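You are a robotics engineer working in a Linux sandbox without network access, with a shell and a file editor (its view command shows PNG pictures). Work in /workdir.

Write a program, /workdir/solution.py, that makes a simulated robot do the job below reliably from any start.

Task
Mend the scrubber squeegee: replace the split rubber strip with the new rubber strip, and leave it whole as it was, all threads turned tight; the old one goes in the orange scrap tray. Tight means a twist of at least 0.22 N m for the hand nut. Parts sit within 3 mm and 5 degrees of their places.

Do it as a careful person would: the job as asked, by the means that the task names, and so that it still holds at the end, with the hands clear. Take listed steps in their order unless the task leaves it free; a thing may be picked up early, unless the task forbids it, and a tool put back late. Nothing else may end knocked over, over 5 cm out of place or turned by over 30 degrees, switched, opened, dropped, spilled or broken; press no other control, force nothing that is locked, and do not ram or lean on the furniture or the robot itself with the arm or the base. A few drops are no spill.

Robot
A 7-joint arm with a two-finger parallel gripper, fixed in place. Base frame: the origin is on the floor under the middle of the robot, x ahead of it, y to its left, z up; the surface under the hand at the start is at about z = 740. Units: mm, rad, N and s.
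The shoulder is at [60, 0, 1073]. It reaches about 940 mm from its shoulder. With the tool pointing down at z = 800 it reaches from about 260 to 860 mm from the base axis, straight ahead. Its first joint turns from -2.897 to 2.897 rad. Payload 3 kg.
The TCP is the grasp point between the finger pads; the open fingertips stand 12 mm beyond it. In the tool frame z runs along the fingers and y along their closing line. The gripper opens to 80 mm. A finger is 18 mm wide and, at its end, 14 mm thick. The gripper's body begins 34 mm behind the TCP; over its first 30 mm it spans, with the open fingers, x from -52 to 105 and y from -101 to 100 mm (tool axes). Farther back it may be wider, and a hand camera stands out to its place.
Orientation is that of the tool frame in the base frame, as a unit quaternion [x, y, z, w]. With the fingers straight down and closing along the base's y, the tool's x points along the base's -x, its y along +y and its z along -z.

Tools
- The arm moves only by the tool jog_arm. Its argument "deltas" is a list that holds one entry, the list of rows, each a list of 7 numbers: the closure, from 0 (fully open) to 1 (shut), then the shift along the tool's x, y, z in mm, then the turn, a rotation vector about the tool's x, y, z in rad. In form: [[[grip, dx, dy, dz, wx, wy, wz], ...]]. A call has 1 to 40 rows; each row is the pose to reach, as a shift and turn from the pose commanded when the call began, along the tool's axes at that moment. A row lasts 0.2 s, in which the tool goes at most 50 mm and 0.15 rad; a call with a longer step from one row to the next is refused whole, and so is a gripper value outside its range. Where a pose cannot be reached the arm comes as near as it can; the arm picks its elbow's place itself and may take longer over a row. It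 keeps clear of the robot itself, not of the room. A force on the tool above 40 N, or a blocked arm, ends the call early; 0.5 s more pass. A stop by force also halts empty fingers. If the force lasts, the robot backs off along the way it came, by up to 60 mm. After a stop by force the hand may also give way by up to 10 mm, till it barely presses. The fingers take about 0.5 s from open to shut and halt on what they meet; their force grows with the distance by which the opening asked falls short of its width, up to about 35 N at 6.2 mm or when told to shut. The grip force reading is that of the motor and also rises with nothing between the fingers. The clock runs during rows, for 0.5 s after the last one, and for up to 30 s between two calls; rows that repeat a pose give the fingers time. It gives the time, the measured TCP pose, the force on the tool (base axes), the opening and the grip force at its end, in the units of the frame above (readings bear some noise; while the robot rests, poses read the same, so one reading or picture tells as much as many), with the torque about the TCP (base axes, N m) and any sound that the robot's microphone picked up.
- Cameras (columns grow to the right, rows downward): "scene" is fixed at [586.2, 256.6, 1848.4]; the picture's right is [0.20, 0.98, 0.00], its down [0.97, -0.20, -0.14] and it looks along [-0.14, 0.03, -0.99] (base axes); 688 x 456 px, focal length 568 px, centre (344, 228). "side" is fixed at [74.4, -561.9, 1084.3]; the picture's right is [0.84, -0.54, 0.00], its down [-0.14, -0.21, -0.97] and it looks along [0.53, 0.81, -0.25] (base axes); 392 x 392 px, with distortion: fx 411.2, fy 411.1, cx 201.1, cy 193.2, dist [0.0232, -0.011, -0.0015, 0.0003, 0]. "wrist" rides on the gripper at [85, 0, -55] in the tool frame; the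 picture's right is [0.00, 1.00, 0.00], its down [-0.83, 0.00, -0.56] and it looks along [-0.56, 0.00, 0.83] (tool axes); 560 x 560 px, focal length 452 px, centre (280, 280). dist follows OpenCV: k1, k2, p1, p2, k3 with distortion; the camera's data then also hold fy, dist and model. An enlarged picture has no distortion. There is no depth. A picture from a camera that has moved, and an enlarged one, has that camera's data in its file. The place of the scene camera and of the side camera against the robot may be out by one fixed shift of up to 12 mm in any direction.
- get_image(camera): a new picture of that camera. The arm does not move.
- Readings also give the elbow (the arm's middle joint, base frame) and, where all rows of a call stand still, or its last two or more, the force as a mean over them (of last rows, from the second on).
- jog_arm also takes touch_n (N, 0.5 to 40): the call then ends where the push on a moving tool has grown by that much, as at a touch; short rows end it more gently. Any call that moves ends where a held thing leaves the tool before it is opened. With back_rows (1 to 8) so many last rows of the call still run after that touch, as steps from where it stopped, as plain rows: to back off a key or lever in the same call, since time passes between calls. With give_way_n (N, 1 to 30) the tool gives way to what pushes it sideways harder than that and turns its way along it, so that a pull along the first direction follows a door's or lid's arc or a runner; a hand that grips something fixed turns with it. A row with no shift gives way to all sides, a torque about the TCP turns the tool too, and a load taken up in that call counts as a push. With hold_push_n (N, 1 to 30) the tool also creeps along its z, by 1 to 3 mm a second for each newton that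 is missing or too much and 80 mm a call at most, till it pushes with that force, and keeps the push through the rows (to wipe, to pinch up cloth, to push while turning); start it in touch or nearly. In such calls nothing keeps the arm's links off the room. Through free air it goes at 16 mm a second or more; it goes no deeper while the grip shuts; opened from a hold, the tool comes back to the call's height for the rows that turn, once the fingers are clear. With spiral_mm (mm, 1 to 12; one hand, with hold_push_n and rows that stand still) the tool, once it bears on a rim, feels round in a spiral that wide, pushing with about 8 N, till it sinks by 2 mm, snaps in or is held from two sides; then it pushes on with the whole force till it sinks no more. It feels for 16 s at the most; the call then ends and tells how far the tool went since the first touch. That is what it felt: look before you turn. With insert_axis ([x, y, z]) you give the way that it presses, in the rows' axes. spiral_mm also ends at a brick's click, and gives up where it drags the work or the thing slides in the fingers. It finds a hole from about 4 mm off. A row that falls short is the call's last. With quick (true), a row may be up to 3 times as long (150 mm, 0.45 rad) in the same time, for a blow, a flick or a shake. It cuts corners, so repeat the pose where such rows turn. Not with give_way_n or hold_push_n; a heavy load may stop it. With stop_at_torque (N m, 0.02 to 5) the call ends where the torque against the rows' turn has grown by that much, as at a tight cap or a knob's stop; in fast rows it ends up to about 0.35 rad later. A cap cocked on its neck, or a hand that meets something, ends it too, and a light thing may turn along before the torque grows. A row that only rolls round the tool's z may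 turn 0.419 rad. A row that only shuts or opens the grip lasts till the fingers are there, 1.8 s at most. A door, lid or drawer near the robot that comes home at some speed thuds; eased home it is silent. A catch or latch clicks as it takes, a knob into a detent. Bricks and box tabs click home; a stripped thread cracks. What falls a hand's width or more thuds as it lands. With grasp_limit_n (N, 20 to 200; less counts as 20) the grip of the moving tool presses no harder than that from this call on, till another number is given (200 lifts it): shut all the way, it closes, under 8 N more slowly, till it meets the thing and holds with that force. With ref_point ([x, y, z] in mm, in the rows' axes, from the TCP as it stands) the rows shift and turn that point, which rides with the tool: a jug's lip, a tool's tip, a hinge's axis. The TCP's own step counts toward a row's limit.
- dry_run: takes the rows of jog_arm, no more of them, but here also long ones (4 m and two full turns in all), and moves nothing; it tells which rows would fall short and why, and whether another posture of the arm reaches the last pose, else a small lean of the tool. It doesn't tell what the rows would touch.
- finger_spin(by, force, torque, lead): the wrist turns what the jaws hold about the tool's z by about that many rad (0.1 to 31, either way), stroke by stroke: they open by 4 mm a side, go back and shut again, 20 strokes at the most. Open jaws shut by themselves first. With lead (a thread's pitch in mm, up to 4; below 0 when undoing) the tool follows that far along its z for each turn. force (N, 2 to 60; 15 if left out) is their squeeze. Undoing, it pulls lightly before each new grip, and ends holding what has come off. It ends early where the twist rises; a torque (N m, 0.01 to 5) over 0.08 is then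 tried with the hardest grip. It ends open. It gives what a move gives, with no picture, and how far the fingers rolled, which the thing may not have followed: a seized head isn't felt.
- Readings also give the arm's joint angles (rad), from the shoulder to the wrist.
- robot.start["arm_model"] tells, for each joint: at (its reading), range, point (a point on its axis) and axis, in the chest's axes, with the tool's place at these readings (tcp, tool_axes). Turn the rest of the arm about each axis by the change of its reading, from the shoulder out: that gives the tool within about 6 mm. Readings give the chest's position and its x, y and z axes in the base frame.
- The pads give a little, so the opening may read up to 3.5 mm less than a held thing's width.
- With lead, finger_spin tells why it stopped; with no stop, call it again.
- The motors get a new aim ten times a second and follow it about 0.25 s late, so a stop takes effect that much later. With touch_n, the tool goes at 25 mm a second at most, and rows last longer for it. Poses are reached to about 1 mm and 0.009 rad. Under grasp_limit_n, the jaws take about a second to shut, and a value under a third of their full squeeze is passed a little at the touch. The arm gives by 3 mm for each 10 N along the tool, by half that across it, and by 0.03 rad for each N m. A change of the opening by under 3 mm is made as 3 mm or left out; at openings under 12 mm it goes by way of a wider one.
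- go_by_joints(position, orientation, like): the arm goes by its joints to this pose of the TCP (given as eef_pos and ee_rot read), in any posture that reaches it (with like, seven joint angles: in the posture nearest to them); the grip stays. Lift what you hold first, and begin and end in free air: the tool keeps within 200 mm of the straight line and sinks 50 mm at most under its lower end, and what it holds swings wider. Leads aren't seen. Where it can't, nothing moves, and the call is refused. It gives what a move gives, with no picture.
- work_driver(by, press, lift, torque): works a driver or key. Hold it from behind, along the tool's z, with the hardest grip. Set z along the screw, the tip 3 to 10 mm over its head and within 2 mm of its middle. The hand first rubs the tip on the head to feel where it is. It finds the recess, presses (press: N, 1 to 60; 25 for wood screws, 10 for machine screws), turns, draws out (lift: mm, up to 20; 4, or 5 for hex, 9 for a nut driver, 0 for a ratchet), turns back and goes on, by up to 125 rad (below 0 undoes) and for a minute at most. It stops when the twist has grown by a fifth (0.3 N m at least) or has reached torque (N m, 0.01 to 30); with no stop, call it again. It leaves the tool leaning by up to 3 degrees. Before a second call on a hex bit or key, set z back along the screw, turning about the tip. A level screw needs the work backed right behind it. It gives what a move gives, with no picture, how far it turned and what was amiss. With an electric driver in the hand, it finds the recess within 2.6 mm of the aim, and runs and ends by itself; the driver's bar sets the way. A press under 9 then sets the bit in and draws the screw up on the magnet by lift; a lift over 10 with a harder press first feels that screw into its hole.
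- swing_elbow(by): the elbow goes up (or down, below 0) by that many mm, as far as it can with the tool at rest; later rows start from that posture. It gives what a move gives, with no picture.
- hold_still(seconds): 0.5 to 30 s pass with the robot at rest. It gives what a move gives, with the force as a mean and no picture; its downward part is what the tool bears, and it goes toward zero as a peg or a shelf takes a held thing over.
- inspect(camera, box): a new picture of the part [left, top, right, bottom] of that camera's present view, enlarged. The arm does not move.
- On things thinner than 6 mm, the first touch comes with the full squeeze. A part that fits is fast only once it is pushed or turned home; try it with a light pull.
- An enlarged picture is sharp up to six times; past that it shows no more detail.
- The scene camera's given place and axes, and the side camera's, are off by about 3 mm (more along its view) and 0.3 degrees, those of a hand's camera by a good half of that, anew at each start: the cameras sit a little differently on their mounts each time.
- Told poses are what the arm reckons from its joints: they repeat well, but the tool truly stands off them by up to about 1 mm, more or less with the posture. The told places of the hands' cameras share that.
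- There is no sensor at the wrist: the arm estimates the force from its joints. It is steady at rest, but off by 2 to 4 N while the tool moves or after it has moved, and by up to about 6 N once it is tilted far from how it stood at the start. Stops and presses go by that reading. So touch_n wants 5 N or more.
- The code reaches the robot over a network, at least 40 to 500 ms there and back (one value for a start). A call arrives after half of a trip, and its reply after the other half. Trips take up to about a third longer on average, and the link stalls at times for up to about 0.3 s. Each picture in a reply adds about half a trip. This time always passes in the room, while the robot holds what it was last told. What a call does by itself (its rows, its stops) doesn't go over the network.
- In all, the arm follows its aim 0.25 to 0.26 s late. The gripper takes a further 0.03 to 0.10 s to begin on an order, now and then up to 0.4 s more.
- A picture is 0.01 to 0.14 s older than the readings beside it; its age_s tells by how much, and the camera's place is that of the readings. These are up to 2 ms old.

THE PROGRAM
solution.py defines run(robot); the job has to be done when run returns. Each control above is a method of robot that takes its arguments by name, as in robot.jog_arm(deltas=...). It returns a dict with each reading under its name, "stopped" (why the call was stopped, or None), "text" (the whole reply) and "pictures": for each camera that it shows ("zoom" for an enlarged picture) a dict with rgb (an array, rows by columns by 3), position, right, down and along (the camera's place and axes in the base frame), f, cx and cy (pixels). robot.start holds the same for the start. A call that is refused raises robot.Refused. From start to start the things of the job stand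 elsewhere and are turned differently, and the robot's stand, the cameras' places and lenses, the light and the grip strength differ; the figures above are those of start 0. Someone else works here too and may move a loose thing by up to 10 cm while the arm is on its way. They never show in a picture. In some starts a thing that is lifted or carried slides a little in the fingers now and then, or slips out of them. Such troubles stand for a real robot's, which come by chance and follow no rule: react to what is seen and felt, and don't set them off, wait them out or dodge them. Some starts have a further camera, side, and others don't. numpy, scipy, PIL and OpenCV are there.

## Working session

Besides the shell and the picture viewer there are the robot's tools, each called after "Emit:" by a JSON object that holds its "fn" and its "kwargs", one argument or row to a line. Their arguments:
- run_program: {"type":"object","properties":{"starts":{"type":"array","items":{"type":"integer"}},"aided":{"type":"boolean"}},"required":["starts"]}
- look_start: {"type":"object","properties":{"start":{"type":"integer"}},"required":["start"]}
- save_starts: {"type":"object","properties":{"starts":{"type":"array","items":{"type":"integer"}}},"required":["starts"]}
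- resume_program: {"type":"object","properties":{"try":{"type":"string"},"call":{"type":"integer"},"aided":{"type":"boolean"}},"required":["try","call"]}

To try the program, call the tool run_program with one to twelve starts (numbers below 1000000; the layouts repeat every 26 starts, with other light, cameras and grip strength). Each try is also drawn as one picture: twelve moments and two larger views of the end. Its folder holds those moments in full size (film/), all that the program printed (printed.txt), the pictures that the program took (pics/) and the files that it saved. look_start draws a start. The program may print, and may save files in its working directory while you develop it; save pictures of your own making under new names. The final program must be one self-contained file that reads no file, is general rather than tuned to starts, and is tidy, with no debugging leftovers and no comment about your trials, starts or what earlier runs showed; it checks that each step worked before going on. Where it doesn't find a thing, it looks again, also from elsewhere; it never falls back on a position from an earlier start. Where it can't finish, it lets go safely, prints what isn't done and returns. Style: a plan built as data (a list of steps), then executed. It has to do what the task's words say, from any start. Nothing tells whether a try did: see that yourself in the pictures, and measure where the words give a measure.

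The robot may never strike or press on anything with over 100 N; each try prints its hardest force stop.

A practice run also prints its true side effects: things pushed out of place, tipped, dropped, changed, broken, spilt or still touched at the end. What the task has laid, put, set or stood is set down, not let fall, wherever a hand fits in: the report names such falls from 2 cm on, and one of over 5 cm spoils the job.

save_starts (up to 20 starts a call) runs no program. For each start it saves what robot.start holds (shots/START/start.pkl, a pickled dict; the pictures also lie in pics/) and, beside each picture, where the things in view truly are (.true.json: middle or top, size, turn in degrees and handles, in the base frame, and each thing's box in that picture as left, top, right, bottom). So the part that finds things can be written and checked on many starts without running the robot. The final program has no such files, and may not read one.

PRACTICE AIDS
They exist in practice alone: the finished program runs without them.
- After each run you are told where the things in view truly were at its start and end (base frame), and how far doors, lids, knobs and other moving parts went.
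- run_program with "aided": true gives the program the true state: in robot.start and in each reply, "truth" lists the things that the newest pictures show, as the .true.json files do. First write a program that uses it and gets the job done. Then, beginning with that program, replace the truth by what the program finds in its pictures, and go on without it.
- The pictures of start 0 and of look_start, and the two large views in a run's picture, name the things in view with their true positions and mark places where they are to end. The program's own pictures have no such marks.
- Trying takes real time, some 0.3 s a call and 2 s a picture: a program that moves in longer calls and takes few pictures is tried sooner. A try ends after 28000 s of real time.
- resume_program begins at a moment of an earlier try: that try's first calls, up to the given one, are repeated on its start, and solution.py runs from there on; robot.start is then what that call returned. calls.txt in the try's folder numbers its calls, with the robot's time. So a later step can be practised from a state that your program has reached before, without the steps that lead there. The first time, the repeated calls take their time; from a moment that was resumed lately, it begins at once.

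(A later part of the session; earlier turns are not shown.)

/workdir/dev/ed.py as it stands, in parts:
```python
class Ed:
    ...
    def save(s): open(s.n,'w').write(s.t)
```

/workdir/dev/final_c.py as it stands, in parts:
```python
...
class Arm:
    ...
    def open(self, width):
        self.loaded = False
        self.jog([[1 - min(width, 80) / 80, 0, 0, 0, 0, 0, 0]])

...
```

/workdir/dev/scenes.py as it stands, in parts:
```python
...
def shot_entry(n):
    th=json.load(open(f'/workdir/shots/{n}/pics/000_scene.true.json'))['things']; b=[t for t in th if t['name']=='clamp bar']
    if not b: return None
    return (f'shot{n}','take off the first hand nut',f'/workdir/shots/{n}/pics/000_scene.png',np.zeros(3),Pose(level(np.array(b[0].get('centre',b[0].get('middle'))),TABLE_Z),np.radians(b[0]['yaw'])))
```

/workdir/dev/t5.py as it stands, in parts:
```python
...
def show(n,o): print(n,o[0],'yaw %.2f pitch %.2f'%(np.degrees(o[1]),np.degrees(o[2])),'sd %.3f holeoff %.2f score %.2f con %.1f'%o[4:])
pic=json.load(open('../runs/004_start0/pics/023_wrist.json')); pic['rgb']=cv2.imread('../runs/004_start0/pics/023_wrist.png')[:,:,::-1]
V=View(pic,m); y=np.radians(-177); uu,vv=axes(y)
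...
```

View /workdir/view/nutretry.png

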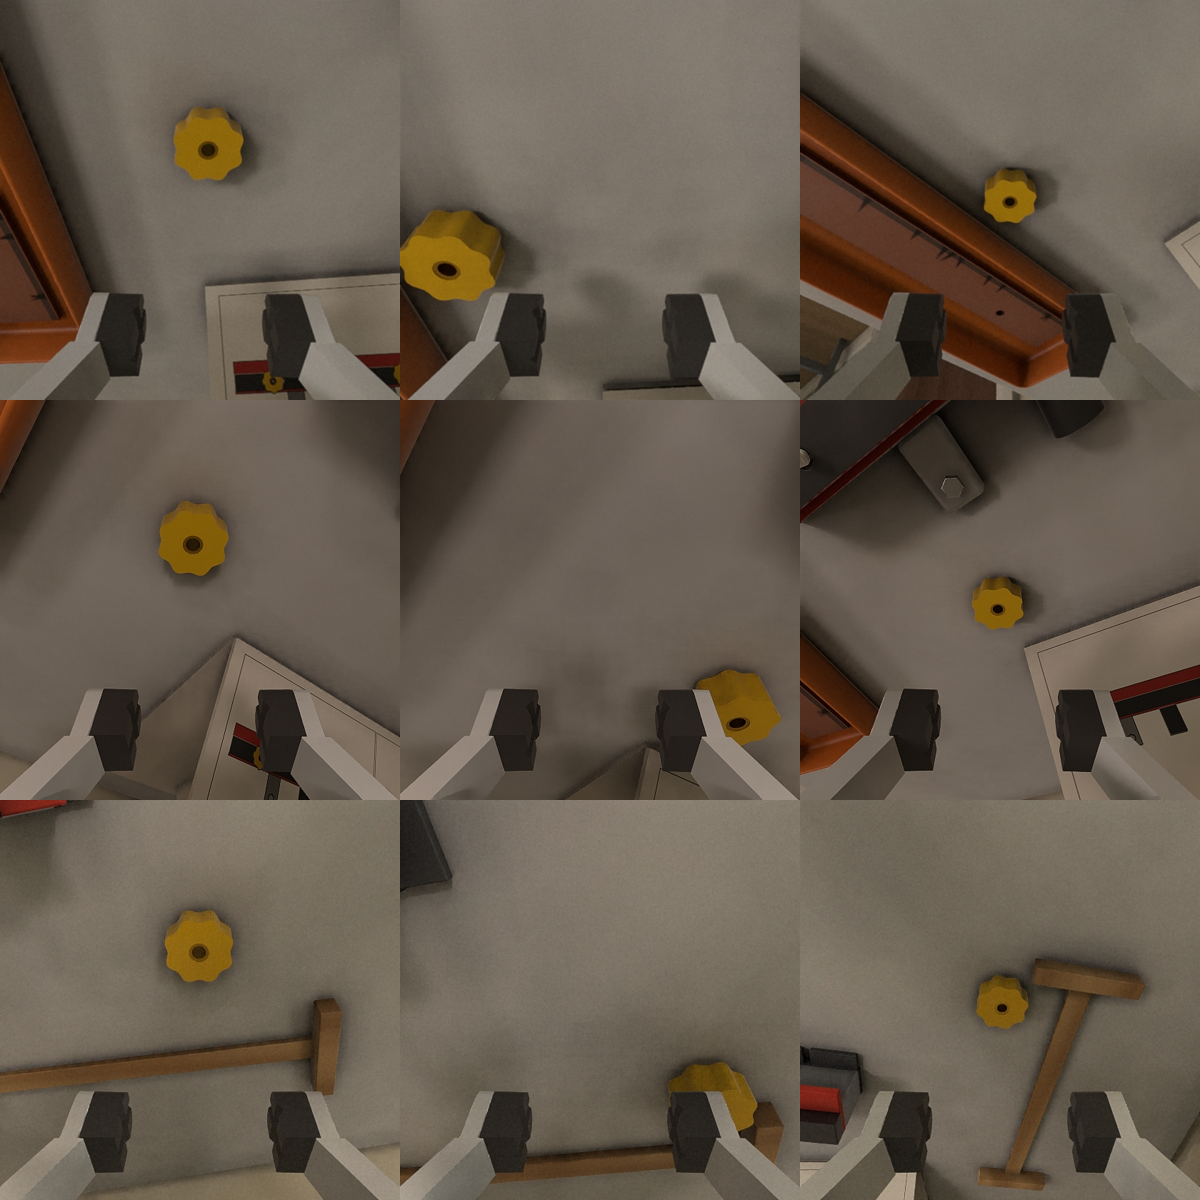

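Emit:
{"fn": "run_program", "kwargs": {
  "starts": [3000,3001,3002,3003,3004,3005,3006,3007,3008,3009,3010,3011]
}}

```text
start 3000: the program ran to its end; ended at 881 s after 504 calls; force stops 1, the hardest at 40 N; side effects: none; picture: runs/104_start3000/film.png
truly, at the start (base frame, mm): scrubber squeegee middle [213.0, 650.0, 771.0], turned -52.0 degrees; new rubber strip middle [20.0, 781.0, 756.0], turned -147.0 degrees; clamp bar middle [202.0, 641.0, 786.0], turned -52.0 degrees; hand nut middle [141.0, 720.0, 799.0], turned -52.0 degrees; hand nut middle [264.0, 563.0, 799.0], turned -52.0 degrees; split rubber strip middle [196.0, 637.0, 778.0], turned -52.0 degrees; orange scrap tray top [507.0, 291.0, 744.0], turned -37.0 degrees
truly, at the end (base frame, mm): scrubber squeegee middle [215.0, 648.0, 771.0], turned -53.0 degrees; new rubber strip middle [198.0, 637.0, 778.0], turned -53.0 degrees; clamp bar middle [204.0, 641.0, 786.0], turned -53.0 degrees; hand nut middle [143.0, 720.0, 799.0], turned -106.0 degrees; hand nut middle [263.0, 560.0, 799.0], turned 102.0 degrees; split rubber strip middle [507.0, 293.0, 746.0], turned -127.0 degrees; orange scrap tray top [507.0, 291.0, 744.0], turned -37.0 degrees
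The first hand nut is tight at 0.39 N m.
screw the second hand nut on tight: stopped in row 1: the force on the tool passed its limit at 40 N (the readings are from after the stop); the commanded pose is now the measured one
The second hand nut is tight at 0.39 N m.
The squeegee is mended.

start 3001: the program ran to its end; ended at 1073 s after 510 calls; force stops 0; side effects: none; picture: runs/104_start3001/film.png
truly, at the start (base frame, mm): scrubber squeegee middle [461.0, 211.0, 771.0], turned -107.0 degrees; new rubber strip middle [537.0, 512.0, 756.0], turned 163.0 degrees; clamp bar middle [448.0, 215.0, 786.0], turned -107.0 degrees; hand nut middle [477.0, 311.0, 799.0], turned -107.0 degrees; hand nut middle [419.0, 120.0, 799.0], turned -107.0 degrees; split rubber strip middle [441.0, 217.0, 778.0], turned -107.0 degrees; orange scrap tray top [487.0, -124.0, 744.0], turned -79.0 degrees; squeegee leaflet middle [723.0, 201.0, 873.0], turned -94.0 degrees; strip rest middle [537.0, 512.0, 747.0], turned 163.0 degrees
truly, at the end (base frame, mm): scrubber squeegee middle [465.0, 208.0, 771.0], turned -107.0 degrees; new rubber strip middle [445.0, 214.0, 778.0], turned -107.0 degrees; clamp bar middle [452.0, 213.0, 786.0], turned -107.0 degrees; hand nut middle [481.0, 308.0, 799.0], turned -107.0 degrees; hand nut middle [422.0, 117.0, 799.0], turned -126.0 degrees; split rubber strip middle [488.0, -125.0, 746.0], turned -170.0 degrees; orange scrap tray top [487.0, -124.0, 744.0], turned -79.0 degrees
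The first hand nut is tight at 0.33 N m.
The second hand nut is tight at 0.30 N m.
The squeegee is mended.

start 3002: the program ran to its end; ended at 962 s after 576 calls; force stops 0; side effects: none; picture: runs/104_start3002/film.png
truly, at the start (base frame, mm): scrubber squeegee middle [492.0, 263.0, 771.0], turned -82.0 degrees; new rubber strip middle [435.0, 568.0, 756.0], turned -172.0 degrees; clamp bar middle [478.0, 261.0, 786.0], turned -82.0 degrees; hand nut middle [464.0, 360.0, 799.0], turned -82.0 degrees; hand nut middle [492.0, 162.0, 799.0], turned -82.0 degrees; split rubber strip middle [471.0, 260.0, 778.0], turned -82.0 degrees; orange scrap tray top [513.0, -10.0, 744.0], turned -92.0 degrees; scrap tray middle [513.0, -10.0, 755.0], turned -92.0 degrees; squeegee leaflet middle [750.0, 397.0, 873.0], turned -89.0 degrees
truly, at the end (base frame, mm): scrubber squeegee middle [491.0, 267.0, 771.0], turned -82.0 degrees; new rubber strip middle [471.0, 265.0, 778.0], turned -82.0 degrees; clamp bar middle [478.0, 264.0, 786.0], turned -82.0 degrees; hand nut middle [463.0, 364.0, 799.0], turned -104.0 degrees; hand nut middle [492.0, 166.0, 799.0], turned -80.0 degrees; split rubber strip middle [514.0, -9.0, 746.0], turned 178.0 degrees; orange scrap tray top [513.0, -10.0, 744.0], turned -92.0 degrees
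The first hand nut is tight at 0.42 N m.
The second hand nut is tight at 0.38 N m.
The squeegee is mended.

start 3003: the program ran to its end; ended at 1227 s after 583 calls; force stops 0; side effects: none; picture: runs/104_start3003/film.png
truly, at the start (base frame, mm): scrubber squeegee middle [342.0, 543.0, 771.0], turned -41.0 degrees; new rubber strip middle [100.0, 737.0, 756.0], turned -131.0 degrees; clamp bar middle [333.0, 532.0, 786.0], turned -41.0 degrees; hand nut middle [258.0, 598.0, 799.0], turned -41.0 degrees; hand nut middle [408.0, 467.0, 799.0], turned -41.0 degrees; split rubber strip middle [328.0, 527.0, 778.0], turned -41.0 degrees; orange scrap tray top [548.0, 334.0, 744.0], turned -36.0 degrees; scrap tray middle [548.0, 334.0, 755.0], turned -36.0 degrees
truly, at the end (base frame, mm): scrubber squeegee middle [343.0, 546.0, 771.0], turned -43.0 degrees; new rubber strip middle [328.0, 530.0, 778.0], turned -43.0 degrees; clamp bar middle [334.0, 536.0, 786.0], turned -43.0 degrees; hand nut middle [260.0, 603.0, 799.0], turned -75.0 degrees; hand nut middle [406.0, 467.0, 799.0], turned -49.0 degrees; split rubber strip middle [547.0, 335.0, 746.0], turned -126.0 degrees; orange scrap tray top [548.0, 334.0, 744.0], turned -36.0 degrees
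The first hand nut is tight at 0.32 N m.
The second hand nut is tight at 0.32 N m.
The squeegee is mended.

start 3004: the program ran to its end; ended at 926 s after 543 calls; force stops 1, the hardest at 40 N; side effects: none; picture: runs/104_start3004/film.png
truly, at the start (base frame, mm): scrubber squeegee middle [343.0, 558.0, 771.0], turned -29.0 degrees; new rubber strip middle [64.0, 694.0, 756.0], turned -119.0 degrees; clamp bar middle [336.0, 546.0, 786.0], turned -29.0 degrees; hand nut middle [248.0, 593.0, 799.0], turned -29.0 degrees; hand nut middle [424.0, 498.0, 799.0], turned -29.0 degrees; split rubber strip middle [332.0, 539.0, 778.0], turned -29.0 degrees; orange scrap tray top [577.0, 341.0, 744.0], turned -39.0 degrees; strip rest middle [64.0, 694.0, 747.0], turned -119.0 degrees
truly, at the end (base frame, mm): scrubber squeegee middle [335.0, 554.0, 771.0], turned -30.0 degrees; new rubber strip middle [324.0, 537.0, 778.0], turned -30.0 degrees; clamp bar middle [328.0, 543.0, 786.0], turned -30.0 degrees; hand nut middle [242.0, 592.0, 799.0], turned 149.0 degrees; hand nut middle [415.0, 492.0, 799.0], turned 131.0 degrees; split rubber strip middle [577.0, 340.0, 746.0], turned -130.0 degrees; orange scrap tray top [577.0, 341.0, 744.0], turned -39.0 degrees
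lay the clamp bar on the studs: the edges of the clamp bar are not where they should be
lay the clamp bar on the studs: stopped in row 1: the force on the tool passed its limit at 40 N (the readings are from after the stop); the commanded pose is now the measured one
The first hand nut is tight at 0.38 N m.
The second hand nut is tight at 0.38 N m.
The squeegee is mended.

start 3005: the program ran to its end; ended at 882 s after 484 calls; force stops 0; side effects: none; picture: runs/104_start3005/film.png
truly, at the start (base frame, mm): scrubber squeegee middle [206.0, 555.0, 771.0], turned -54.0 degrees; new rubber strip middle [64.0, 717.0, 756.0], turned -147.0 degrees; clamp bar middle [195.0, 546.0, 786.0], turned -54.0 degrees; hand nut middle [136.0, 627.0, 799.0], turned -54.0 degrees; hand nut middle [254.0, 466.0, 799.0], turned -54.0 degrees; split rubber strip middle [189.0, 542.0, 778.0], turned -54.0 degrees; orange scrap tray top [366.0, 344.0, 744.0], turned -45.0 degrees; scrap tray middle [366.0, 344.0, 755.0], turned -45.0 degrees
truly, at the end (base frame, mm): scrubber squeegee middle [207.0, 552.0, 771.0], turned -55.0 degrees; new rubber strip middle [189.0, 541.0, 778.0], turned -55.0 degrees; clamp bar middle [195.0, 545.0, 786.0], turned -55.0 degrees; hand nut middle [138.0, 626.0, 799.0], turned -71.0 degrees; hand nut middle [253.0, 462.0, 799.0], turned 96.0 degrees; split rubber strip middle [367.0, 345.0, 746.0], turned -134.0 degrees; orange scrap tray top [366.0, 344.0, 744.0], turned -45.0 degrees; scrap tray middle [366.0, 344.0, 755.0], turned -45.0 degrees
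The first hand nut is tight at 0.39 N m.
The second hand nut is tight at 0.43 N m.
The squeegee is mended.

start 3006: the program ran to its end; ended at 985 s after 612 calls; force stops 0; side effects: none; picture: runs/104_start3006/film.png
truly, at the start (base frame, mm): scrubber squeegee middle [583.0, 209.0, 771.0], turned -97.0 degrees; new rubber strip middle [609.0, 518.0, 756.0], turned 173.0 degrees; clamp bar middle [569.0, 211.0, 786.0], turned -97.0 degrees; hand nut middle [582.0, 310.0, 799.0], turned -97.0 degrees; hand nut middle [556.0, 112.0, 799.0], turned -97.0 degrees; split rubber strip middle [561.0, 212.0, 778.0], turned -97.0 degrees; orange scrap tray top [617.0, -160.0, 744.0], turned -95.0 degrees
truly, at the end (base frame, mm): scrubber squeegee middle [582.0, 213.0, 771.0], turned -98.0 degrees; new rubber strip middle [562.0, 217.0, 778.0], turned -98.0 degrees; clamp bar middle [569.0, 215.0, 786.0], turned -98.0 degrees; hand nut middle [582.0, 314.0, 799.0], turned -20.0 degrees; hand nut middle [555.0, 116.0, 799.0], turned 52.0 degrees; split rubber strip middle [618.0, -158.0, 746.0], turned 175.0 degrees; orange scrap tray top [617.0, -161.0, 744.0], turned -95.0 degrees; scrap tray middle [617.0, -161.0, 755.0], turned -95.0 degrees
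lay the new strip on the studs: the part slipped out of the fingers
The first hand nut is tight at 0.35 N m.
screw the second hand nut on tight: the nut is not where it should be
The second hand nut is tight at 0.31 N m.
The squeegee is mended.

start 3007: the program ran to its end; ended at 1081 s after 593 calls; force stops 0; side effects: none; picture: runs/104_start3007/film.png
truly, at the start (base frame, mm): scrubber squeegee middle [559.0, -135.0, 771.0], turned -152.0 degrees; new rubber strip middle [825.0, 24.0, 756.0], turned 118.0 degrees; clamp bar middle [553.0, -123.0, 786.0], turned -152.0 degrees; hand nut middle [641.0, -75.0, 799.0], turned -152.0 degrees; hand nut middle [465.0, -170.0, 799.0], turned -152.0 degrees; split rubber strip middle [549.0, -116.0, 778.0], turned -152.0 degrees; orange scrap tray top [343.0, -397.0, 744.0], turned -131.0 degrees; scrap tray middle [343.0, -397.0, 755.0], turned -131.0 degrees
truly, at the end (base frame, mm): scrubber squeegee middle [553.0, -131.0, 771.0], turned -152.0 degrees; new rubber strip middle [543.0, -111.0, 778.0], turned -153.0 degrees; clamp bar middle [546.0, -118.0, 786.0], turned -152.0 degrees; hand nut middle [635.0, -73.0, 799.0], turned 27.0 degrees; hand nut middle [458.0, -165.0, 799.0], turned -140.0 degrees; split rubber strip middle [342.0, -395.0, 746.0], turned 139.0 degrees; orange scrap tray top [343.0, -397.0, 744.0], turned -131.0 degrees
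screw the first hand nut on tight: the nut is not where it should be
The first hand nut is tight at 0.32 N m.
The second hand nut is tight at 0.32 N m.
The squeegee is mended.

start 3008: the program ran to its end; ended at 925 s after 511 calls; force stops 0; side effects: none; picture: runs/104_start3008/film.png
truly, at the start (base frame, mm): scrubber squeegee middle [530.0, -235.0, 771.0], turned -136.0 degrees; new rubber strip middle [743.0, -9.0, 756.0], turned 134.0 degrees; clamp bar middle [520.0, -225.0, 786.0], turned -136.0 degrees; hand nut middle [592.0, -155.0, 799.0], turned -136.0 degrees; hand nut middle [448.0, -294.0, 799.0], turned -136.0 degrees; split rubber strip middle [515.0, -219.0, 778.0], turned -136.0 degrees; orange scrap tray top [281.0, -442.0, 744.0], turned -125.0 degrees; scrap tray middle [281.0, -442.0, 755.0], turned -125.0 degrees; squeegee leaflet middle [688.0, -371.0, 873.0], turned -137.0 degrees
truly, at the end (base frame, mm): scrubber squeegee middle [525.0, -232.0, 771.0], turned -136.0 degrees; new rubber strip middle [511.0, -216.0, 778.0], turned -137.0 degrees; clamp bar middle [516.0, -221.0, 786.0], turned -137.0 degrees; hand nut middle [588.0, -153.0, 799.0], turned -159.0 degrees; hand nut middle [443.0, -290.0, 799.0], turned -135.0 degrees; split rubber strip middle [282.0, -441.0, 746.0], turned 145.0 degrees; orange scrap tray top [281.0, -442.0, 744.0], turned -125.0 degrees; scrap tray middle [281.0, -442.0, 755.0], turned -125.0 degrees
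The first hand nut is tight at 0.33 N m.
The second hand nut is tight at 0.30 N m.
The squeegee is mended.

start 3009: the program ran to its end; ended at 977 s after 578 calls; force stops 0; side effects: none; picture: runs/104_start3009/film.png
truly, at the start (base frame, mm): scrubber squeegee middle [602.0, 329.0, 771.0], turned -95.0 degrees; new rubber strip middle [605.0, 547.0, 756.0], turned 167.0 degrees; clamp bar middle [588.0, 331.0, 786.0], turned -95.0 degrees; hand nut middle [597.0, 430.0, 799.0], turned -95.0 degrees; hand nut middle [578.0, 231.0, 799.0], turned -95.0 degrees; split rubber strip middle [580.0, 331.0, 778.0], turned -95.0 degrees; orange scrap tray top [529.0, -170.0, 744.0], turned -88.0 degrees; strip rest middle [605.0, 547.0, 747.0], turned 167.0 degrees
truly, at the end (base frame, mm): scrubber squeegee middle [598.0, 324.0, 771.0], turned -96.0 degrees; new rubber strip middle [576.0, 326.0, 778.0], turned -96.0 degrees; clamp bar middle [584.0, 325.0, 786.0], turned -96.0 degrees; hand nut middle [594.0, 425.0, 799.0], turned -107.0 degrees; hand nut middle [574.0, 226.0, 799.0], turned 58.0 degrees; split rubber strip middle [528.0, -171.0, 746.0], turned -179.0 degrees; orange scrap tray top [529.0, -170.0, 744.0], turned -88.0 degrees; scrap tray middle [529.0, -170.0, 755.0], turned -88.0 degrees
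The first hand nut is tight at 0.38 N m.
The second hand nut is tight at 0.33 N m.
The squeegee is mended.

start 3010: the program ran to its end; ended at 957 s after 560 calls; force stops 0; side effects: none; picture: runs/104_start3010/film.png
truly, at the start (base frame, mm): scrubber squeegee middle [520.0, -144.0, 771.0], turned -143.0 degrees; new rubber strip middle [837.0, 69.0, 756.0], turned 127.0 degrees; clamp bar middle [512.0, -133.0, 786.0], turned -143.0 degrees; hand nut middle [592.0, -73.0, 799.0], turned -143.0 degrees; hand nut middle [432.0, -193.0, 799.0], turned -143.0 degrees; split rubber strip middle [507.0, -127.0, 778.0], turned -143.0 degrees; orange scrap tray top [422.0, -498.0, 744.0], turned -126.0 degrees; scrap tray middle [422.0, -498.0, 755.0], turned -126.0 degrees; squeegee leaflet middle [761.0, -374.0, 873.0], turned -142.0 degrees
truly, at the end (base frame, mm): scrubber squeegee middle [524.0, -140.0, 771.0], turned -143.0 degrees; new rubber strip middle [512.0, -122.0, 778.0], turned -143.0 degrees; clamp bar middle [516.0, -129.0, 786.0], turned -143.0 degrees; hand nut middle [596.0, -69.0, 799.0], turned 29.0 degrees; hand nut middle [436.0, -189.0, 799.0], turned 12.0 degrees; split rubber strip middle [422.0, -498.0, 746.0], turned 143.0 degrees; orange scrap tray top [422.0, -498.0, 744.0], turned -126.0 degrees; scrap tray middle [422.0, -498.0, 755.0], turned -126.0 degrees
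screw the first hand nut on tight: the nut is not where it should be
The first hand nut is tight at 0.31 N m.
The second hand nut is tight at 0.31 N m.
The squeegee is mended.

start 3011: the program ran to its end; ended at 991 s after 602 calls; force stops 0; side effects: none; picture: runs/104_start3011/film.png
truly, at the start (base frame, mm): scrubber squeegee middle [516.0, 241.0, 771.0], turned -98.0 degrees; new rubber strip middle [547.0, 550.0, 756.0], turned 172.0 degrees; clamp bar middle [502.0, 243.0, 786.0], turned -98.0 degrees; hand nut middle [516.0, 342.0, 799.0], turned -98.0 degrees; hand nut middle [488.0, 144.0, 799.0], turned -98.0 degrees; split rubber strip middle [495.0, 244.0, 778.0], turned -98.0 degrees; orange scrap tray top [570.0, -147.0, 744.0], turned -82.0 degrees; strip rest middle [547.0, 550.0, 747.0], turned 172.0 degrees; squeegee leaflet middle [752.0, 178.0, 873.0], turned -96.0 degrees
truly, at the end (base frame, mm): scrubber squeegee middle [514.0, 238.0, 771.0], turned -99.0 degrees; new rubber strip middle [493.0, 241.0, 778.0], turned -99.0 degrees; clamp bar middle [500.0, 240.0, 786.0], turned -99.0 degrees; hand nut middle [516.0, 339.0, 799.0], turned 70.0 degrees; hand nut middle [485.0, 141.0, 799.0], turned 46.0 degrees; split rubber strip middle [571.0, -147.0, 746.0], turned -173.0 degrees; orange scrap tray top [570.0, -147.0, 744.0], turned -82.0 degrees; scrap tray middle [570.0, -147.0, 755.0], turned -82.0 degrees
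lay the clamp bar on the studs: the part slipped out of the fingers
The first hand nut is tight at 0.38 N m.
The second hand nut is tight at 0.35 N m.
The squeegee is mended.
```

Emit:
{"fn": "run_program", "kwargs": {
  "starts": [3012,3013,3014,3015,3016,3017,3018,3019,3020,3021,3022,3023]
}}

```text
start 3012: the program ran to its end; ended at 1096 s after 554 calls; force stops 1, the hardest at 40 N; side effects: none; picture: runs/105_start3012/film.png
truly, at the start (base frame, mm): scrubber squeegee middle [751.0, -217.0, 771.0], turned -128.0 degrees; new rubber strip middle [929.0, 37.0, 756.0], turned 142.0 degrees; clamp bar middle [740.0, -209.0, 786.0], turned -128.0 degrees; hand nut middle [801.0, -129.0, 799.0], turned -128.0 degrees; hand nut middle [679.0, -288.0, 799.0], turned -128.0 degrees; split rubber strip middle [734.0, -204.0, 778.0], turned -128.0 degrees; orange scrap tray top [445.0, -352.0, 744.0], turned -149.0 degrees
truly, at the end (base frame, mm): scrubber squeegee middle [748.0, -216.0, 771.0], turned -128.0 degrees; new rubber strip middle [731.0, -203.0, 778.0], turned -128.0 degrees; clamp bar middle [738.0, -207.0, 786.0], turned -128.0 degrees; hand nut middle [798.0, -128.0, 799.0], turned -159.0 degrees; hand nut middle [675.0, -286.0, 799.0], turned -111.0 degrees; split rubber strip middle [443.0, -353.0, 746.0], turned 120.0 degrees; orange scrap tray top [445.0, -352.0, 744.0], turned -149.0 degrees
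lay the new strip on the studs: the part slipped out of the fingers
The first hand nut is tight at 0.30 N m.
The second hand nut is tight at 0.33 N m.
The squeegee is mended.

start 3013: the program ran to its end; ended at 957 s after 595 calls; force stops 0; side effects: none; picture: runs/105_start3013/film.png
truly, at the start (base frame, mm): scrubber squeegee middle [231.0, 592.0, 771.0], turned -45.0 degrees; new rubber strip middle [2.0, 801.0, 756.0], turned -135.0 degrees; clamp bar middle [221.0, 582.0, 786.0], turned -45.0 degrees; hand nut middle [150.0, 652.0, 799.0], turned -45.0 degrees; hand nut middle [292.0, 511.0, 799.0], turned -45.0 degrees; split rubber strip middle [216.0, 577.0, 778.0], turned -45.0 degrees; orange scrap tray top [467.0, 381.0, 744.0], turned -55.0 degrees
truly, at the end (base frame, mm): scrubber squeegee middle [232.0, 587.0, 771.0], turned -46.0 degrees; new rubber strip middle [216.0, 572.0, 778.0], turned -46.0 degrees; clamp bar middle [223.0, 577.0, 786.0], turned -46.0 degrees; hand nut middle [152.0, 648.0, 799.0], turned 115.0 degrees; hand nut middle [292.0, 505.0, 799.0], turned -77.0 degrees; split rubber strip middle [468.0, 383.0, 746.0], turned -145.0 degrees; orange scrap tray top [467.0, 381.0, 744.0], turned -55.0 degrees; scrap tray middle [467.0, 381.0, 755.0], turned -55.0 degrees
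lay the clamp bar on the studs: the edges of the clamp bar are not where they should be
The first hand nut is tight at 0.39 N m.
The second hand nut is tight at 0.37 N m.
The squeegee is mended.

start 3014: the program ran to its end; ended at 1064 s after 604 calls; force stops 0; side effects: none; picture: runs/105_start3014/film.png
truly, at the start (base frame, mm): scrubber squeegee middle [698.0, -166.0, 771.0], turned -145.0 degrees; new rubber strip middle [943.0, 24.0, 756.0], turned 125.0 degrees; clamp bar middle [689.0, -155.0, 786.0], turned -145.0 degrees; hand nut middle [771.0, -97.0, 799.0], turned -145.0 degrees; hand nut middle [608.0, -213.0, 799.0], turned -145.0 degrees; split rubber strip middle [685.0, -149.0, 778.0], turned -145.0 degrees; squeegee leaflet middle [825.0, -324.0, 873.0], turned -130.0 degrees
truly, at the end (base frame, mm): scrubber squeegee middle [695.0, -168.0, 771.0], turned -145.0 degrees; new rubber strip middle [683.0, -150.0, 778.0], turned -145.0 degrees; clamp bar middle [687.0, -156.0, 786.0], turned -145.0 degrees; hand nut middle [769.0, -99.0, 799.0], turned 26.0 degrees; hand nut middle [605.0, -214.0, 799.0], turned 12.0 degrees; split rubber strip middle [415.0, -392.0, 746.0], turned 141.0 degrees; orange scrap tray top [415.0, -392.0, 744.0], turned -129.0 degrees; scrap tray middle [415.0, -392.0, 755.0], turned -129.0 degrees
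The first hand nut is tight at 0.33 N m.
The second hand nut is tight at 0.33 N m.
The squeegee is mended.

start 3015: the program ran to its end; ended at 1080 s after 584 calls; force stops 0; side effects: none; picture: runs/105_start3015/film.png
truly, at the start (base frame, mm): scrubber squeegee middle [210.0, 487.0, 771.0], turned -52.0 degrees; new rubber strip middle [-12.0, 819.0, 756.0], turned -144.0 degrees; clamp bar middle [199.0, 479.0, 786.0], turned -52.0 degrees; hand nut middle [137.0, 557.0, 799.0], turned -52.0 degrees; hand nut middle [261.0, 400.0, 799.0], turned -52.0 degrees; split rubber strip middle [193.0, 474.0, 778.0], turned -52.0 degrees; orange scrap tray top [496.0, 343.0, 744.0], turned -48.0 degrees; squeegee leaflet middle [363.0, 665.0, 873.0], turned -50.0 degrees; scrap tray middle [496.0, 343.0, 755.0], turned -48.0 degrees
truly, at the end (base frame, mm): scrubber squeegee middle [202.0, 491.0, 771.0], turned -54.0 degrees; new rubber strip middle [185.0, 479.0, 778.0], turned -54.0 degrees; clamp bar middle [191.0, 484.0, 786.0], turned -54.0 degrees; hand nut middle [133.0, 564.0, 799.0], turned -58.0 degrees; hand nut middle [250.0, 402.0, 799.0], turned -88.0 degrees; split rubber strip middle [494.0, 345.0, 746.0], turned -137.0 degrees; orange scrap tray top [496.0, 343.0, 744.0], turned -48.0 degrees; scrap tray middle [496.0, 343.0, 755.0], turned -48.0 degrees
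lay the new strip on the studs: the new strip sits askew in the fingers
The first hand nut is tight at 0.33 N m.
The second hand nut is tight at 0.35 N m.
The squeegee is mended.

start 3016: the program ran to its end; ended at 1127 s after 581 calls; force stops 0; side effects: none; picture: runs/105_start3016/film.png
truly, at the start (base frame, mm): scrubber squeegee middle [533.0, 233.0, 771.0], turned -86.0 degrees; new rubber strip middle [486.0, 626.0, 756.0], turned -177.0 degrees; clamp bar middle [519.0, 232.0, 786.0], turned -86.0 degrees; hand nut middle [512.0, 332.0, 799.0], turned -86.0 degrees; hand nut middle [526.0, 133.0, 799.0], turned -86.0 degrees; split rubber strip middle [511.0, 232.0, 778.0], turned -86.0 degrees; orange scrap tray top [524.0, -58.0, 744.0], turned -96.0 degrees; squeegee leaflet middle [763.0, 353.0, 873.0], turned -94.0 degrees; strip rest middle [486.0, 626.0, 747.0], turned -177.0 degrees
truly, at the end (base frame, mm): scrubber squeegee middle [531.0, 239.0, 771.0], turned -87.0 degrees; new rubber strip middle [509.0, 239.0, 778.0], turned -87.0 degrees; clamp bar middle [517.0, 239.0, 786.0], turned -87.0 degrees; hand nut middle [512.0, 338.0, 799.0], turned -70.0 degrees; hand nut middle [522.0, 139.0, 799.0], turned 94.0 degrees; split rubber strip middle [524.0, -57.0, 746.0], turned 174.0 degrees; orange scrap tray top [524.0, -58.0, 744.0], turned -96.0 degrees
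The first hand nut is tight at 0.31 N m.
The second hand nut is tight at 0.34 N m.
The squeegee is mended.

start 3017: the program ran to its end; ended at 1029 s after 592 calls; force stops 0; side effects: none; picture: runs/105_start3017/film.png
truly, at the start (base frame, mm): scrubber squeegee middle [461.0, -295.0, 771.0], turned -132.0 degrees; new rubber strip middle [658.0, -55.0, 756.0], turned 138.0 degrees; clamp bar middle [451.0, -286.0, 786.0], turned -132.0 degrees; hand nut middle [518.0, -211.0, 799.0], turned -132.0 degrees; hand nut middle [384.0, -360.0, 799.0], turned -132.0 degrees; split rubber strip middle [445.0, -281.0, 778.0], turned -132.0 degrees; orange scrap tray top [237.0, -491.0, 744.0], turned -136.0 degrees; strip rest middle [658.0, -55.0, 747.0], turned 138.0 degrees
truly, at the end (base frame, mm): scrubber squeegee middle [456.0, -292.0, 771.0], turned -134.0 degrees; new rubber strip middle [441.0, -277.0, 778.0], turned -134.0 degrees; clamp bar middle [445.0, -282.0, 786.0], turned -134.0 degrees; hand nut middle [516.0, -210.0, 799.0], turned -172.0 degrees; hand nut middle [377.0, -354.0, 799.0], turned 36.0 degrees; split rubber strip middle [236.0, -490.0, 746.0], turned 134.0 degrees; orange scrap tray top [237.0, -491.0, 744.0], turned -136.0 degrees; scrap tray middle [237.0, -491.0, 755.0], turned -136.0 degrees
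put the split strip in the scrap tray: the split strip does not come free
The first hand nut is tight at 0.30 N m.
The second hand nut is tight at 0.32 N m.
The squeegee is mended.

start 3018: the program ran to its end; ended at 1006 s after 577 calls; force stops 0; side effects: none; picture: runs/105_start3018/film.png
truly, at the start (base frame, mm): scrubber squeegee middle [568.0, 281.0, 771.0], turned -105.0 degrees; new rubber strip middle [588.0, 509.0, 756.0], turned 164.0 degrees; clamp bar middle [554.0, 285.0, 786.0], turned -105.0 degrees; hand nut middle [580.0, 382.0, 799.0], turned -105.0 degrees; hand nut middle [529.0, 188.0, 799.0], turned -105.0 degrees; split rubber strip middle [547.0, 287.0, 778.0], turned -105.0 degrees; orange scrap tray top [470.0, -54.0, 744.0], turned -106.0 degrees; strip rest middle [588.0, 509.0, 747.0], turned 164.0 degrees
truly, at the end (base frame, mm): scrubber squeegee middle [565.0, 277.0, 771.0], turned -109.0 degrees; new rubber strip middle [545.0, 284.0, 778.0], turned -109.0 degrees; clamp bar middle [553.0, 281.0, 786.0], turned -108.0 degrees; hand nut middle [584.0, 376.0, 799.0], turned 59.0 degrees; hand nut middle [520.0, 186.0, 799.0], turned 53.0 degrees; split rubber strip middle [470.0, -55.0, 746.0], turned 164.0 degrees; orange scrap tray top [470.0, -54.0, 744.0], turned -106.0 degrees; scrap tray middle [470.0, -54.0, 755.0], turned -106.0 degrees
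The first hand nut is tight at 0.30 N m.
The second hand nut is tight at 0.36 N m.
The squeegee is mended.

start 3019: the program ran to its end; ended at 961 s after 583 calls; force stops 0; side effects: none; picture: runs/105_start3019/film.png
truly, at the start (base frame, mm): scrubber squeegee middle [219.0, 702.0, 771.0], turned -34.0 degrees; new rubber strip middle [3.0, 806.0, 756.0], turned -123.0 degrees; clamp bar middle [212.0, 690.0, 786.0], turned -34.0 degrees; hand nut middle [128.0, 746.0, 799.0], turned -34.0 degrees; hand nut middle [295.0, 635.0, 799.0], turned -34.0 degrees; split rubber strip middle [207.0, 684.0, 778.0], turned -34.0 degrees; orange scrap tray top [456.0, 509.0, 744.0], turned -38.0 degrees
truly, at the end (base frame, mm): scrubber squeegee middle [215.0, 702.0, 771.0], turned -36.0 degrees; new rubber strip middle [202.0, 683.0, 778.0], turned -36.0 degrees; clamp bar middle [207.0, 690.0, 786.0], turned -36.0 degrees; hand nut middle [125.0, 749.0, 799.0], turned 113.0 degrees; hand nut middle [288.0, 632.0, 799.0], turned -66.0 degrees; split rubber strip middle [455.0, 509.0, 746.0], turned -128.0 degrees; orange scrap tray top [456.0, 509.0, 744.0], turned -38.0 degrees
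The first hand nut is tight at 0.33 N m.
The second hand nut is tight at 0.49 N m.
The squeegee is mended.

start 3020: the program ran to its end; ended at 946 s after 568 calls; force stops 0; side effects: none; picture: runs/105_start3020/film.png
truly, at the start (base frame, mm): scrubber squeegee middle [465.0, 328.0, 771.0], turned -106.0 degrees; new rubber strip middle [462.0, 553.0, 756.0], turned 162.0 degrees; clamp bar middle [452.0, 332.0, 786.0], turned -106.0 degrees; hand nut middle [479.0, 428.0, 799.0], turned -106.0 degrees; hand nut middle [425.0, 236.0, 799.0], turned -106.0 degrees; split rubber strip middle [445.0, 334.0, 778.0], turned -106.0 degrees; orange scrap tray top [556.0, -94.0, 744.0], turned -75.0 degrees; strip rest middle [462.0, 553.0, 747.0], turned 162.0 degrees
truly, at the end (base frame, mm): scrubber squeegee middle [465.0, 332.0, 771.0], turned -106.0 degrees; new rubber strip middle [445.0, 339.0, 778.0], turned -106.0 degrees; clamp bar middle [452.0, 335.0, 786.0], turned -106.0 degrees; hand nut middle [479.0, 432.0, 799.0], turned -140.0 degrees; hand nut middle [424.0, 240.0, 799.0], turned -107.0 degrees; split rubber strip middle [556.0, -91.0, 746.0], turned -165.0 degrees; orange scrap tray top [556.0, -94.0, 744.0], turned -75.0 degrees
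The first hand nut is tight at 0.34 N m.
The second hand nut is tight at 0.31 N m.
The squeegee is mended.

start 3021: the program ran to its end; ended at 932 s after 570 calls; force stops 0; side effects: none; picture: runs/105_start3021/film.png
truly, at the start (base frame, mm): scrubber squeegee middle [163.0, 515.0, 771.0], turned -58.0 degrees; new rubber strip middle [-11.0, 771.0, 756.0], turned -148.0 degrees; clamp bar middle [151.0, 507.0, 786.0], turned -58.0 degrees; hand nut middle [99.0, 593.0, 799.0], turned -58.0 degrees; hand nut middle [204.0, 422.0, 799.0], turned -58.0 degrees; split rubber strip middle [145.0, 504.0, 778.0], turned -58.0 degrees; orange scrap tray top [425.0, 305.0, 744.0], turned -46.0 degrees
truly, at the end (base frame, mm): scrubber squeegee middle [164.0, 516.0, 771.0], turned -59.0 degrees; new rubber strip middle [146.0, 506.0, 778.0], turned -58.0 degrees; clamp bar middle [152.0, 509.0, 786.0], turned -58.0 degrees; hand nut middle [100.0, 594.0, 799.0], turned -60.0 degrees; hand nut middle [205.0, 423.0, 799.0], turned -70.0 degrees; split rubber strip middle [426.0, 304.0, 746.0], turned -137.0 degrees; orange scrap tray top [425.0, 305.0, 744.0], turned -46.0 degrees; scrap tray middle [425.0, 305.0, 755.0], turned -46.0 degrees
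The first hand nut is tight at 0.32 N m.
The second hand nut is tight at 0.32 N m.
The squeegee is mended.

start 3022: the program ran to its end; ended at 1027 s after 588 calls; force stops 0; side effects: none; picture: runs/105_start3022/film.png
truly, at the start (base frame, mm): scrubber squeegee middle [246.0, 571.0, 771.0], turned -50.0 degrees; new rubber strip middle [35.0, 799.0, 756.0], turned -140.0 degrees; clamp bar middle [235.0, 562.0, 786.0], turned -50.0 degrees; hand nut middle [171.0, 638.0, 799.0], turned -50.0 degrees; hand nut middle [300.0, 485.0, 799.0], turned -50.0 degrees; split rubber strip middle [230.0, 557.0, 778.0], turned -50.0 degrees; orange scrap tray top [561.0, 382.0, 744.0], turned -45.0 degrees; scrap tray middle [561.0, 382.0, 755.0], turned -45.0 degrees; squeegee leaflet middle [408.0, 740.0, 873.0], turned -34.0 degrees
truly, at the end (base frame, mm): scrubber squeegee middle [241.0, 571.0, 771.0], turned -52.0 degrees; new rubber strip middle [224.0, 559.0, 778.0], turned -52.0 degrees; clamp bar middle [230.0, 563.0, 786.0], turned -52.0 degrees; hand nut middle [169.0, 641.0, 799.0], turned -72.0 degrees; hand nut middle [291.0, 483.0, 799.0], turned 96.0 degrees; split rubber strip middle [563.0, 383.0, 746.0], turned -135.0 degrees; orange scrap tray top [561.0, 382.0, 744.0], turned -45.0 degrees; scrap tray middle [561.0, 382.0, 755.0], turned -45.0 degrees
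The first hand nut is tight at 0.40 N m.
The second hand nut is tight at 0.32 N m.
The squeegee is mended.

start 3023: the program ran to its end; ended at 1011 s after 576 calls; force stops 0; side effects: none; picture: runs/105_start3023/film.png
truly, at the start (base frame, mm): scrubber squeegee middle [277.0, 671.0, 771.0], turned -33.0 degrees; new rubber strip middle [9.0, 828.0, 756.0], turned -123.0 degrees; clamp bar middle [269.0, 659.0, 786.0], turned -33.0 degrees; hand nut middle [186.0, 714.0, 799.0], turned -33.0 degrees; hand nut middle [353.0, 605.0, 799.0], turned -33.0 degrees; split rubber strip middle [265.0, 653.0, 778.0], turned -33.0 degrees; orange scrap tray top [519.0, 409.0, 744.0], turned -47.0 degrees; scrap tray middle [519.0, 409.0, 755.0], turned -47.0 degrees
truly, at the end (base frame, mm): scrubber squeegee middle [282.0, 669.0, 771.0], turned -34.0 degrees; new rubber strip middle [270.0, 652.0, 778.0], turned -33.0 degrees; clamp bar middle [274.0, 657.0, 786.0], turned -34.0 degrees; hand nut middle [190.0, 712.0, 799.0], turned 113.0 degrees; hand nut middle [357.0, 602.0, 799.0], turned -27.0 degrees; split rubber strip middle [519.0, 411.0, 746.0], turned -137.0 degrees; orange scrap tray top [519.0, 409.0, 744.0], turned -47.0 degrees; scrap tray middle [519.0, 409.0, 755.0], turned -47.0 degrees
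The first hand nut is tight at 0.32 N m.
The second hand nut is tight at 0.30 N m.
The squeegee is mended.
```

```bash
cd /workdir && for r in 103_start716 104_start3004; do echo $r; grep go_by_joints runs/$r/calls.txt | awk '{printf "%s(%s) ", $1, $2}'; echo; ls runs/$r/pics | grep png | tr '\n' ' ' | sed 's/_wrist.png/w/g; s/_scene.png/S/g'; echo; done
```

```text
103_start716
1(3.9) 3(9.4) 30(48.9) 31(52.1) 33(53.7) 35(57.3) 91(179.9) 92(182.4) 94(186.2) 153(319.8) 154(323.1) 156(327.4) 177(364.8) 178(367.6) 180(371.9) 210(424.3) 211(426.2) 213(430.9) 244(479.3) 245(482.1) 247(485.4) 254(495.2) 255(498.0) 257(501.4) 271(530.4) 272(533.3) 274(536.7) 303(580.4) 304(583.2) 306(586.4) 449(788.9) 450(791.5) 452(795.4) 602(1010.6) 603(1013.8) 
000S 000_side.png 000w 002S 007w 010w 012w 015w 017w 020w 022w 024w 027w 029w 032w 034w 039S 041S 046w 048w 084w 087w 101w 104w 108w 117S 121w 124w 157w 159w 171w 175w 179w 188S 192w 194w 201w 205w 214S 218w 220w 227w 232w 236w 245w 249S 253w 256w 263w 266w 268w 270w 272w 274w 281w 285S 288w 291w 295S 298w 301w 313S 316w 318w 324w 327w 329w 332w 334w 336w 342w 346S 349w 351w 356w 358w 362w 364w 367w 369w 371w 394w 396w 491w 493w 497S 501w 503w 510w 512w 516w 518w 520w 522w 526w 549w 551w 648w 650w 654S 
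104_start3004
1(3.9) 3(9.7) 30(48.8) 31(51.9) 33(53.5) 35(57.1) 89(172.7) 90(175.2) 92(179.1) 147(300.2) 148(303.5) 150(307.8) 171(344.5) 172(347.3) 174(351.5) 204(403.9) 205(405.8) 207(410.4) 244(465.2) 245(467.9) 247(471.2) 254(480.8) 255(483.6) 257(487.2) 270(507.8) 271(510.8) 273(514.4) 309(563.3) 310(566.0) 312(569.1) 424(738.6) 425(741.2) 427(745.0) 541(922.5) 542(925.6) 
000S 000_side.png 000w 002S 007w 010w 012w 015w 017w 020w 022w 024w 027w 029w 032w 034w 039S 041S 046w 048w 082w 084w 098w 102w 105w 115S 119w 122w 151w 153w 166w 169w 174w 183S 187w 189w 196w 200w 209S 213w 215w 222w 227w 232w 240w 244S 248w 251w 258w 261w 263w 265w 267w 269w 271w 273w 275w 282w 286S 289w 292w 296S 299w 302w 313S 316w 319w 325w 328w 331w 333w 335w 337w 339w 341w 343w 349w 353S 356w 358w 363w 365w 369w 371w 374w 377w 400w 402w 406w 408w 466w 468w 473S 477w 479w 484w 486w 490w 492w 494w 496w 520w 522w 525w 527w 588w 590w 594S 
```

```bash
cd /workdir && python - <<'E'
from PIL import Image
sets=[('103_start716',[288,291,298,301]),('104_start3004',[289,292,299,302])]
im=Image.new('RGB',(4*330,2*330))
for r,(run,ps) in enumerate(sets):
    for c,p in enumerate(ps):
        im.paste(Image.open(f'runs/{run}/pics/{p:03d}_wrist.png').resize((330,330)),(c*330,r*330))
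im.save('view/barretry.png')
E
sed -n 257,272p runs/104_start3004/calls.txt | tr '\n' ';'
```

```text
257 487.2 s go_by_joints;258 489.6 s jog_arm;259 489.7 s get_image;260 491.7 s jog_arm;261 493.2 s jog_arm;262 493.3 s get_image;263 494.8 s jog_arm;264 496.2 s jog_arm;265 499.6 s jog_arm;266 500.7 s jog_arm;267 501.8 s jog_arm;268 503.8 s jog_arm;269 505.6 s jog_arm;270 507.8 s go_by_joints;271 510.8 s go_by_joints;272 510.9 s get_image;
```

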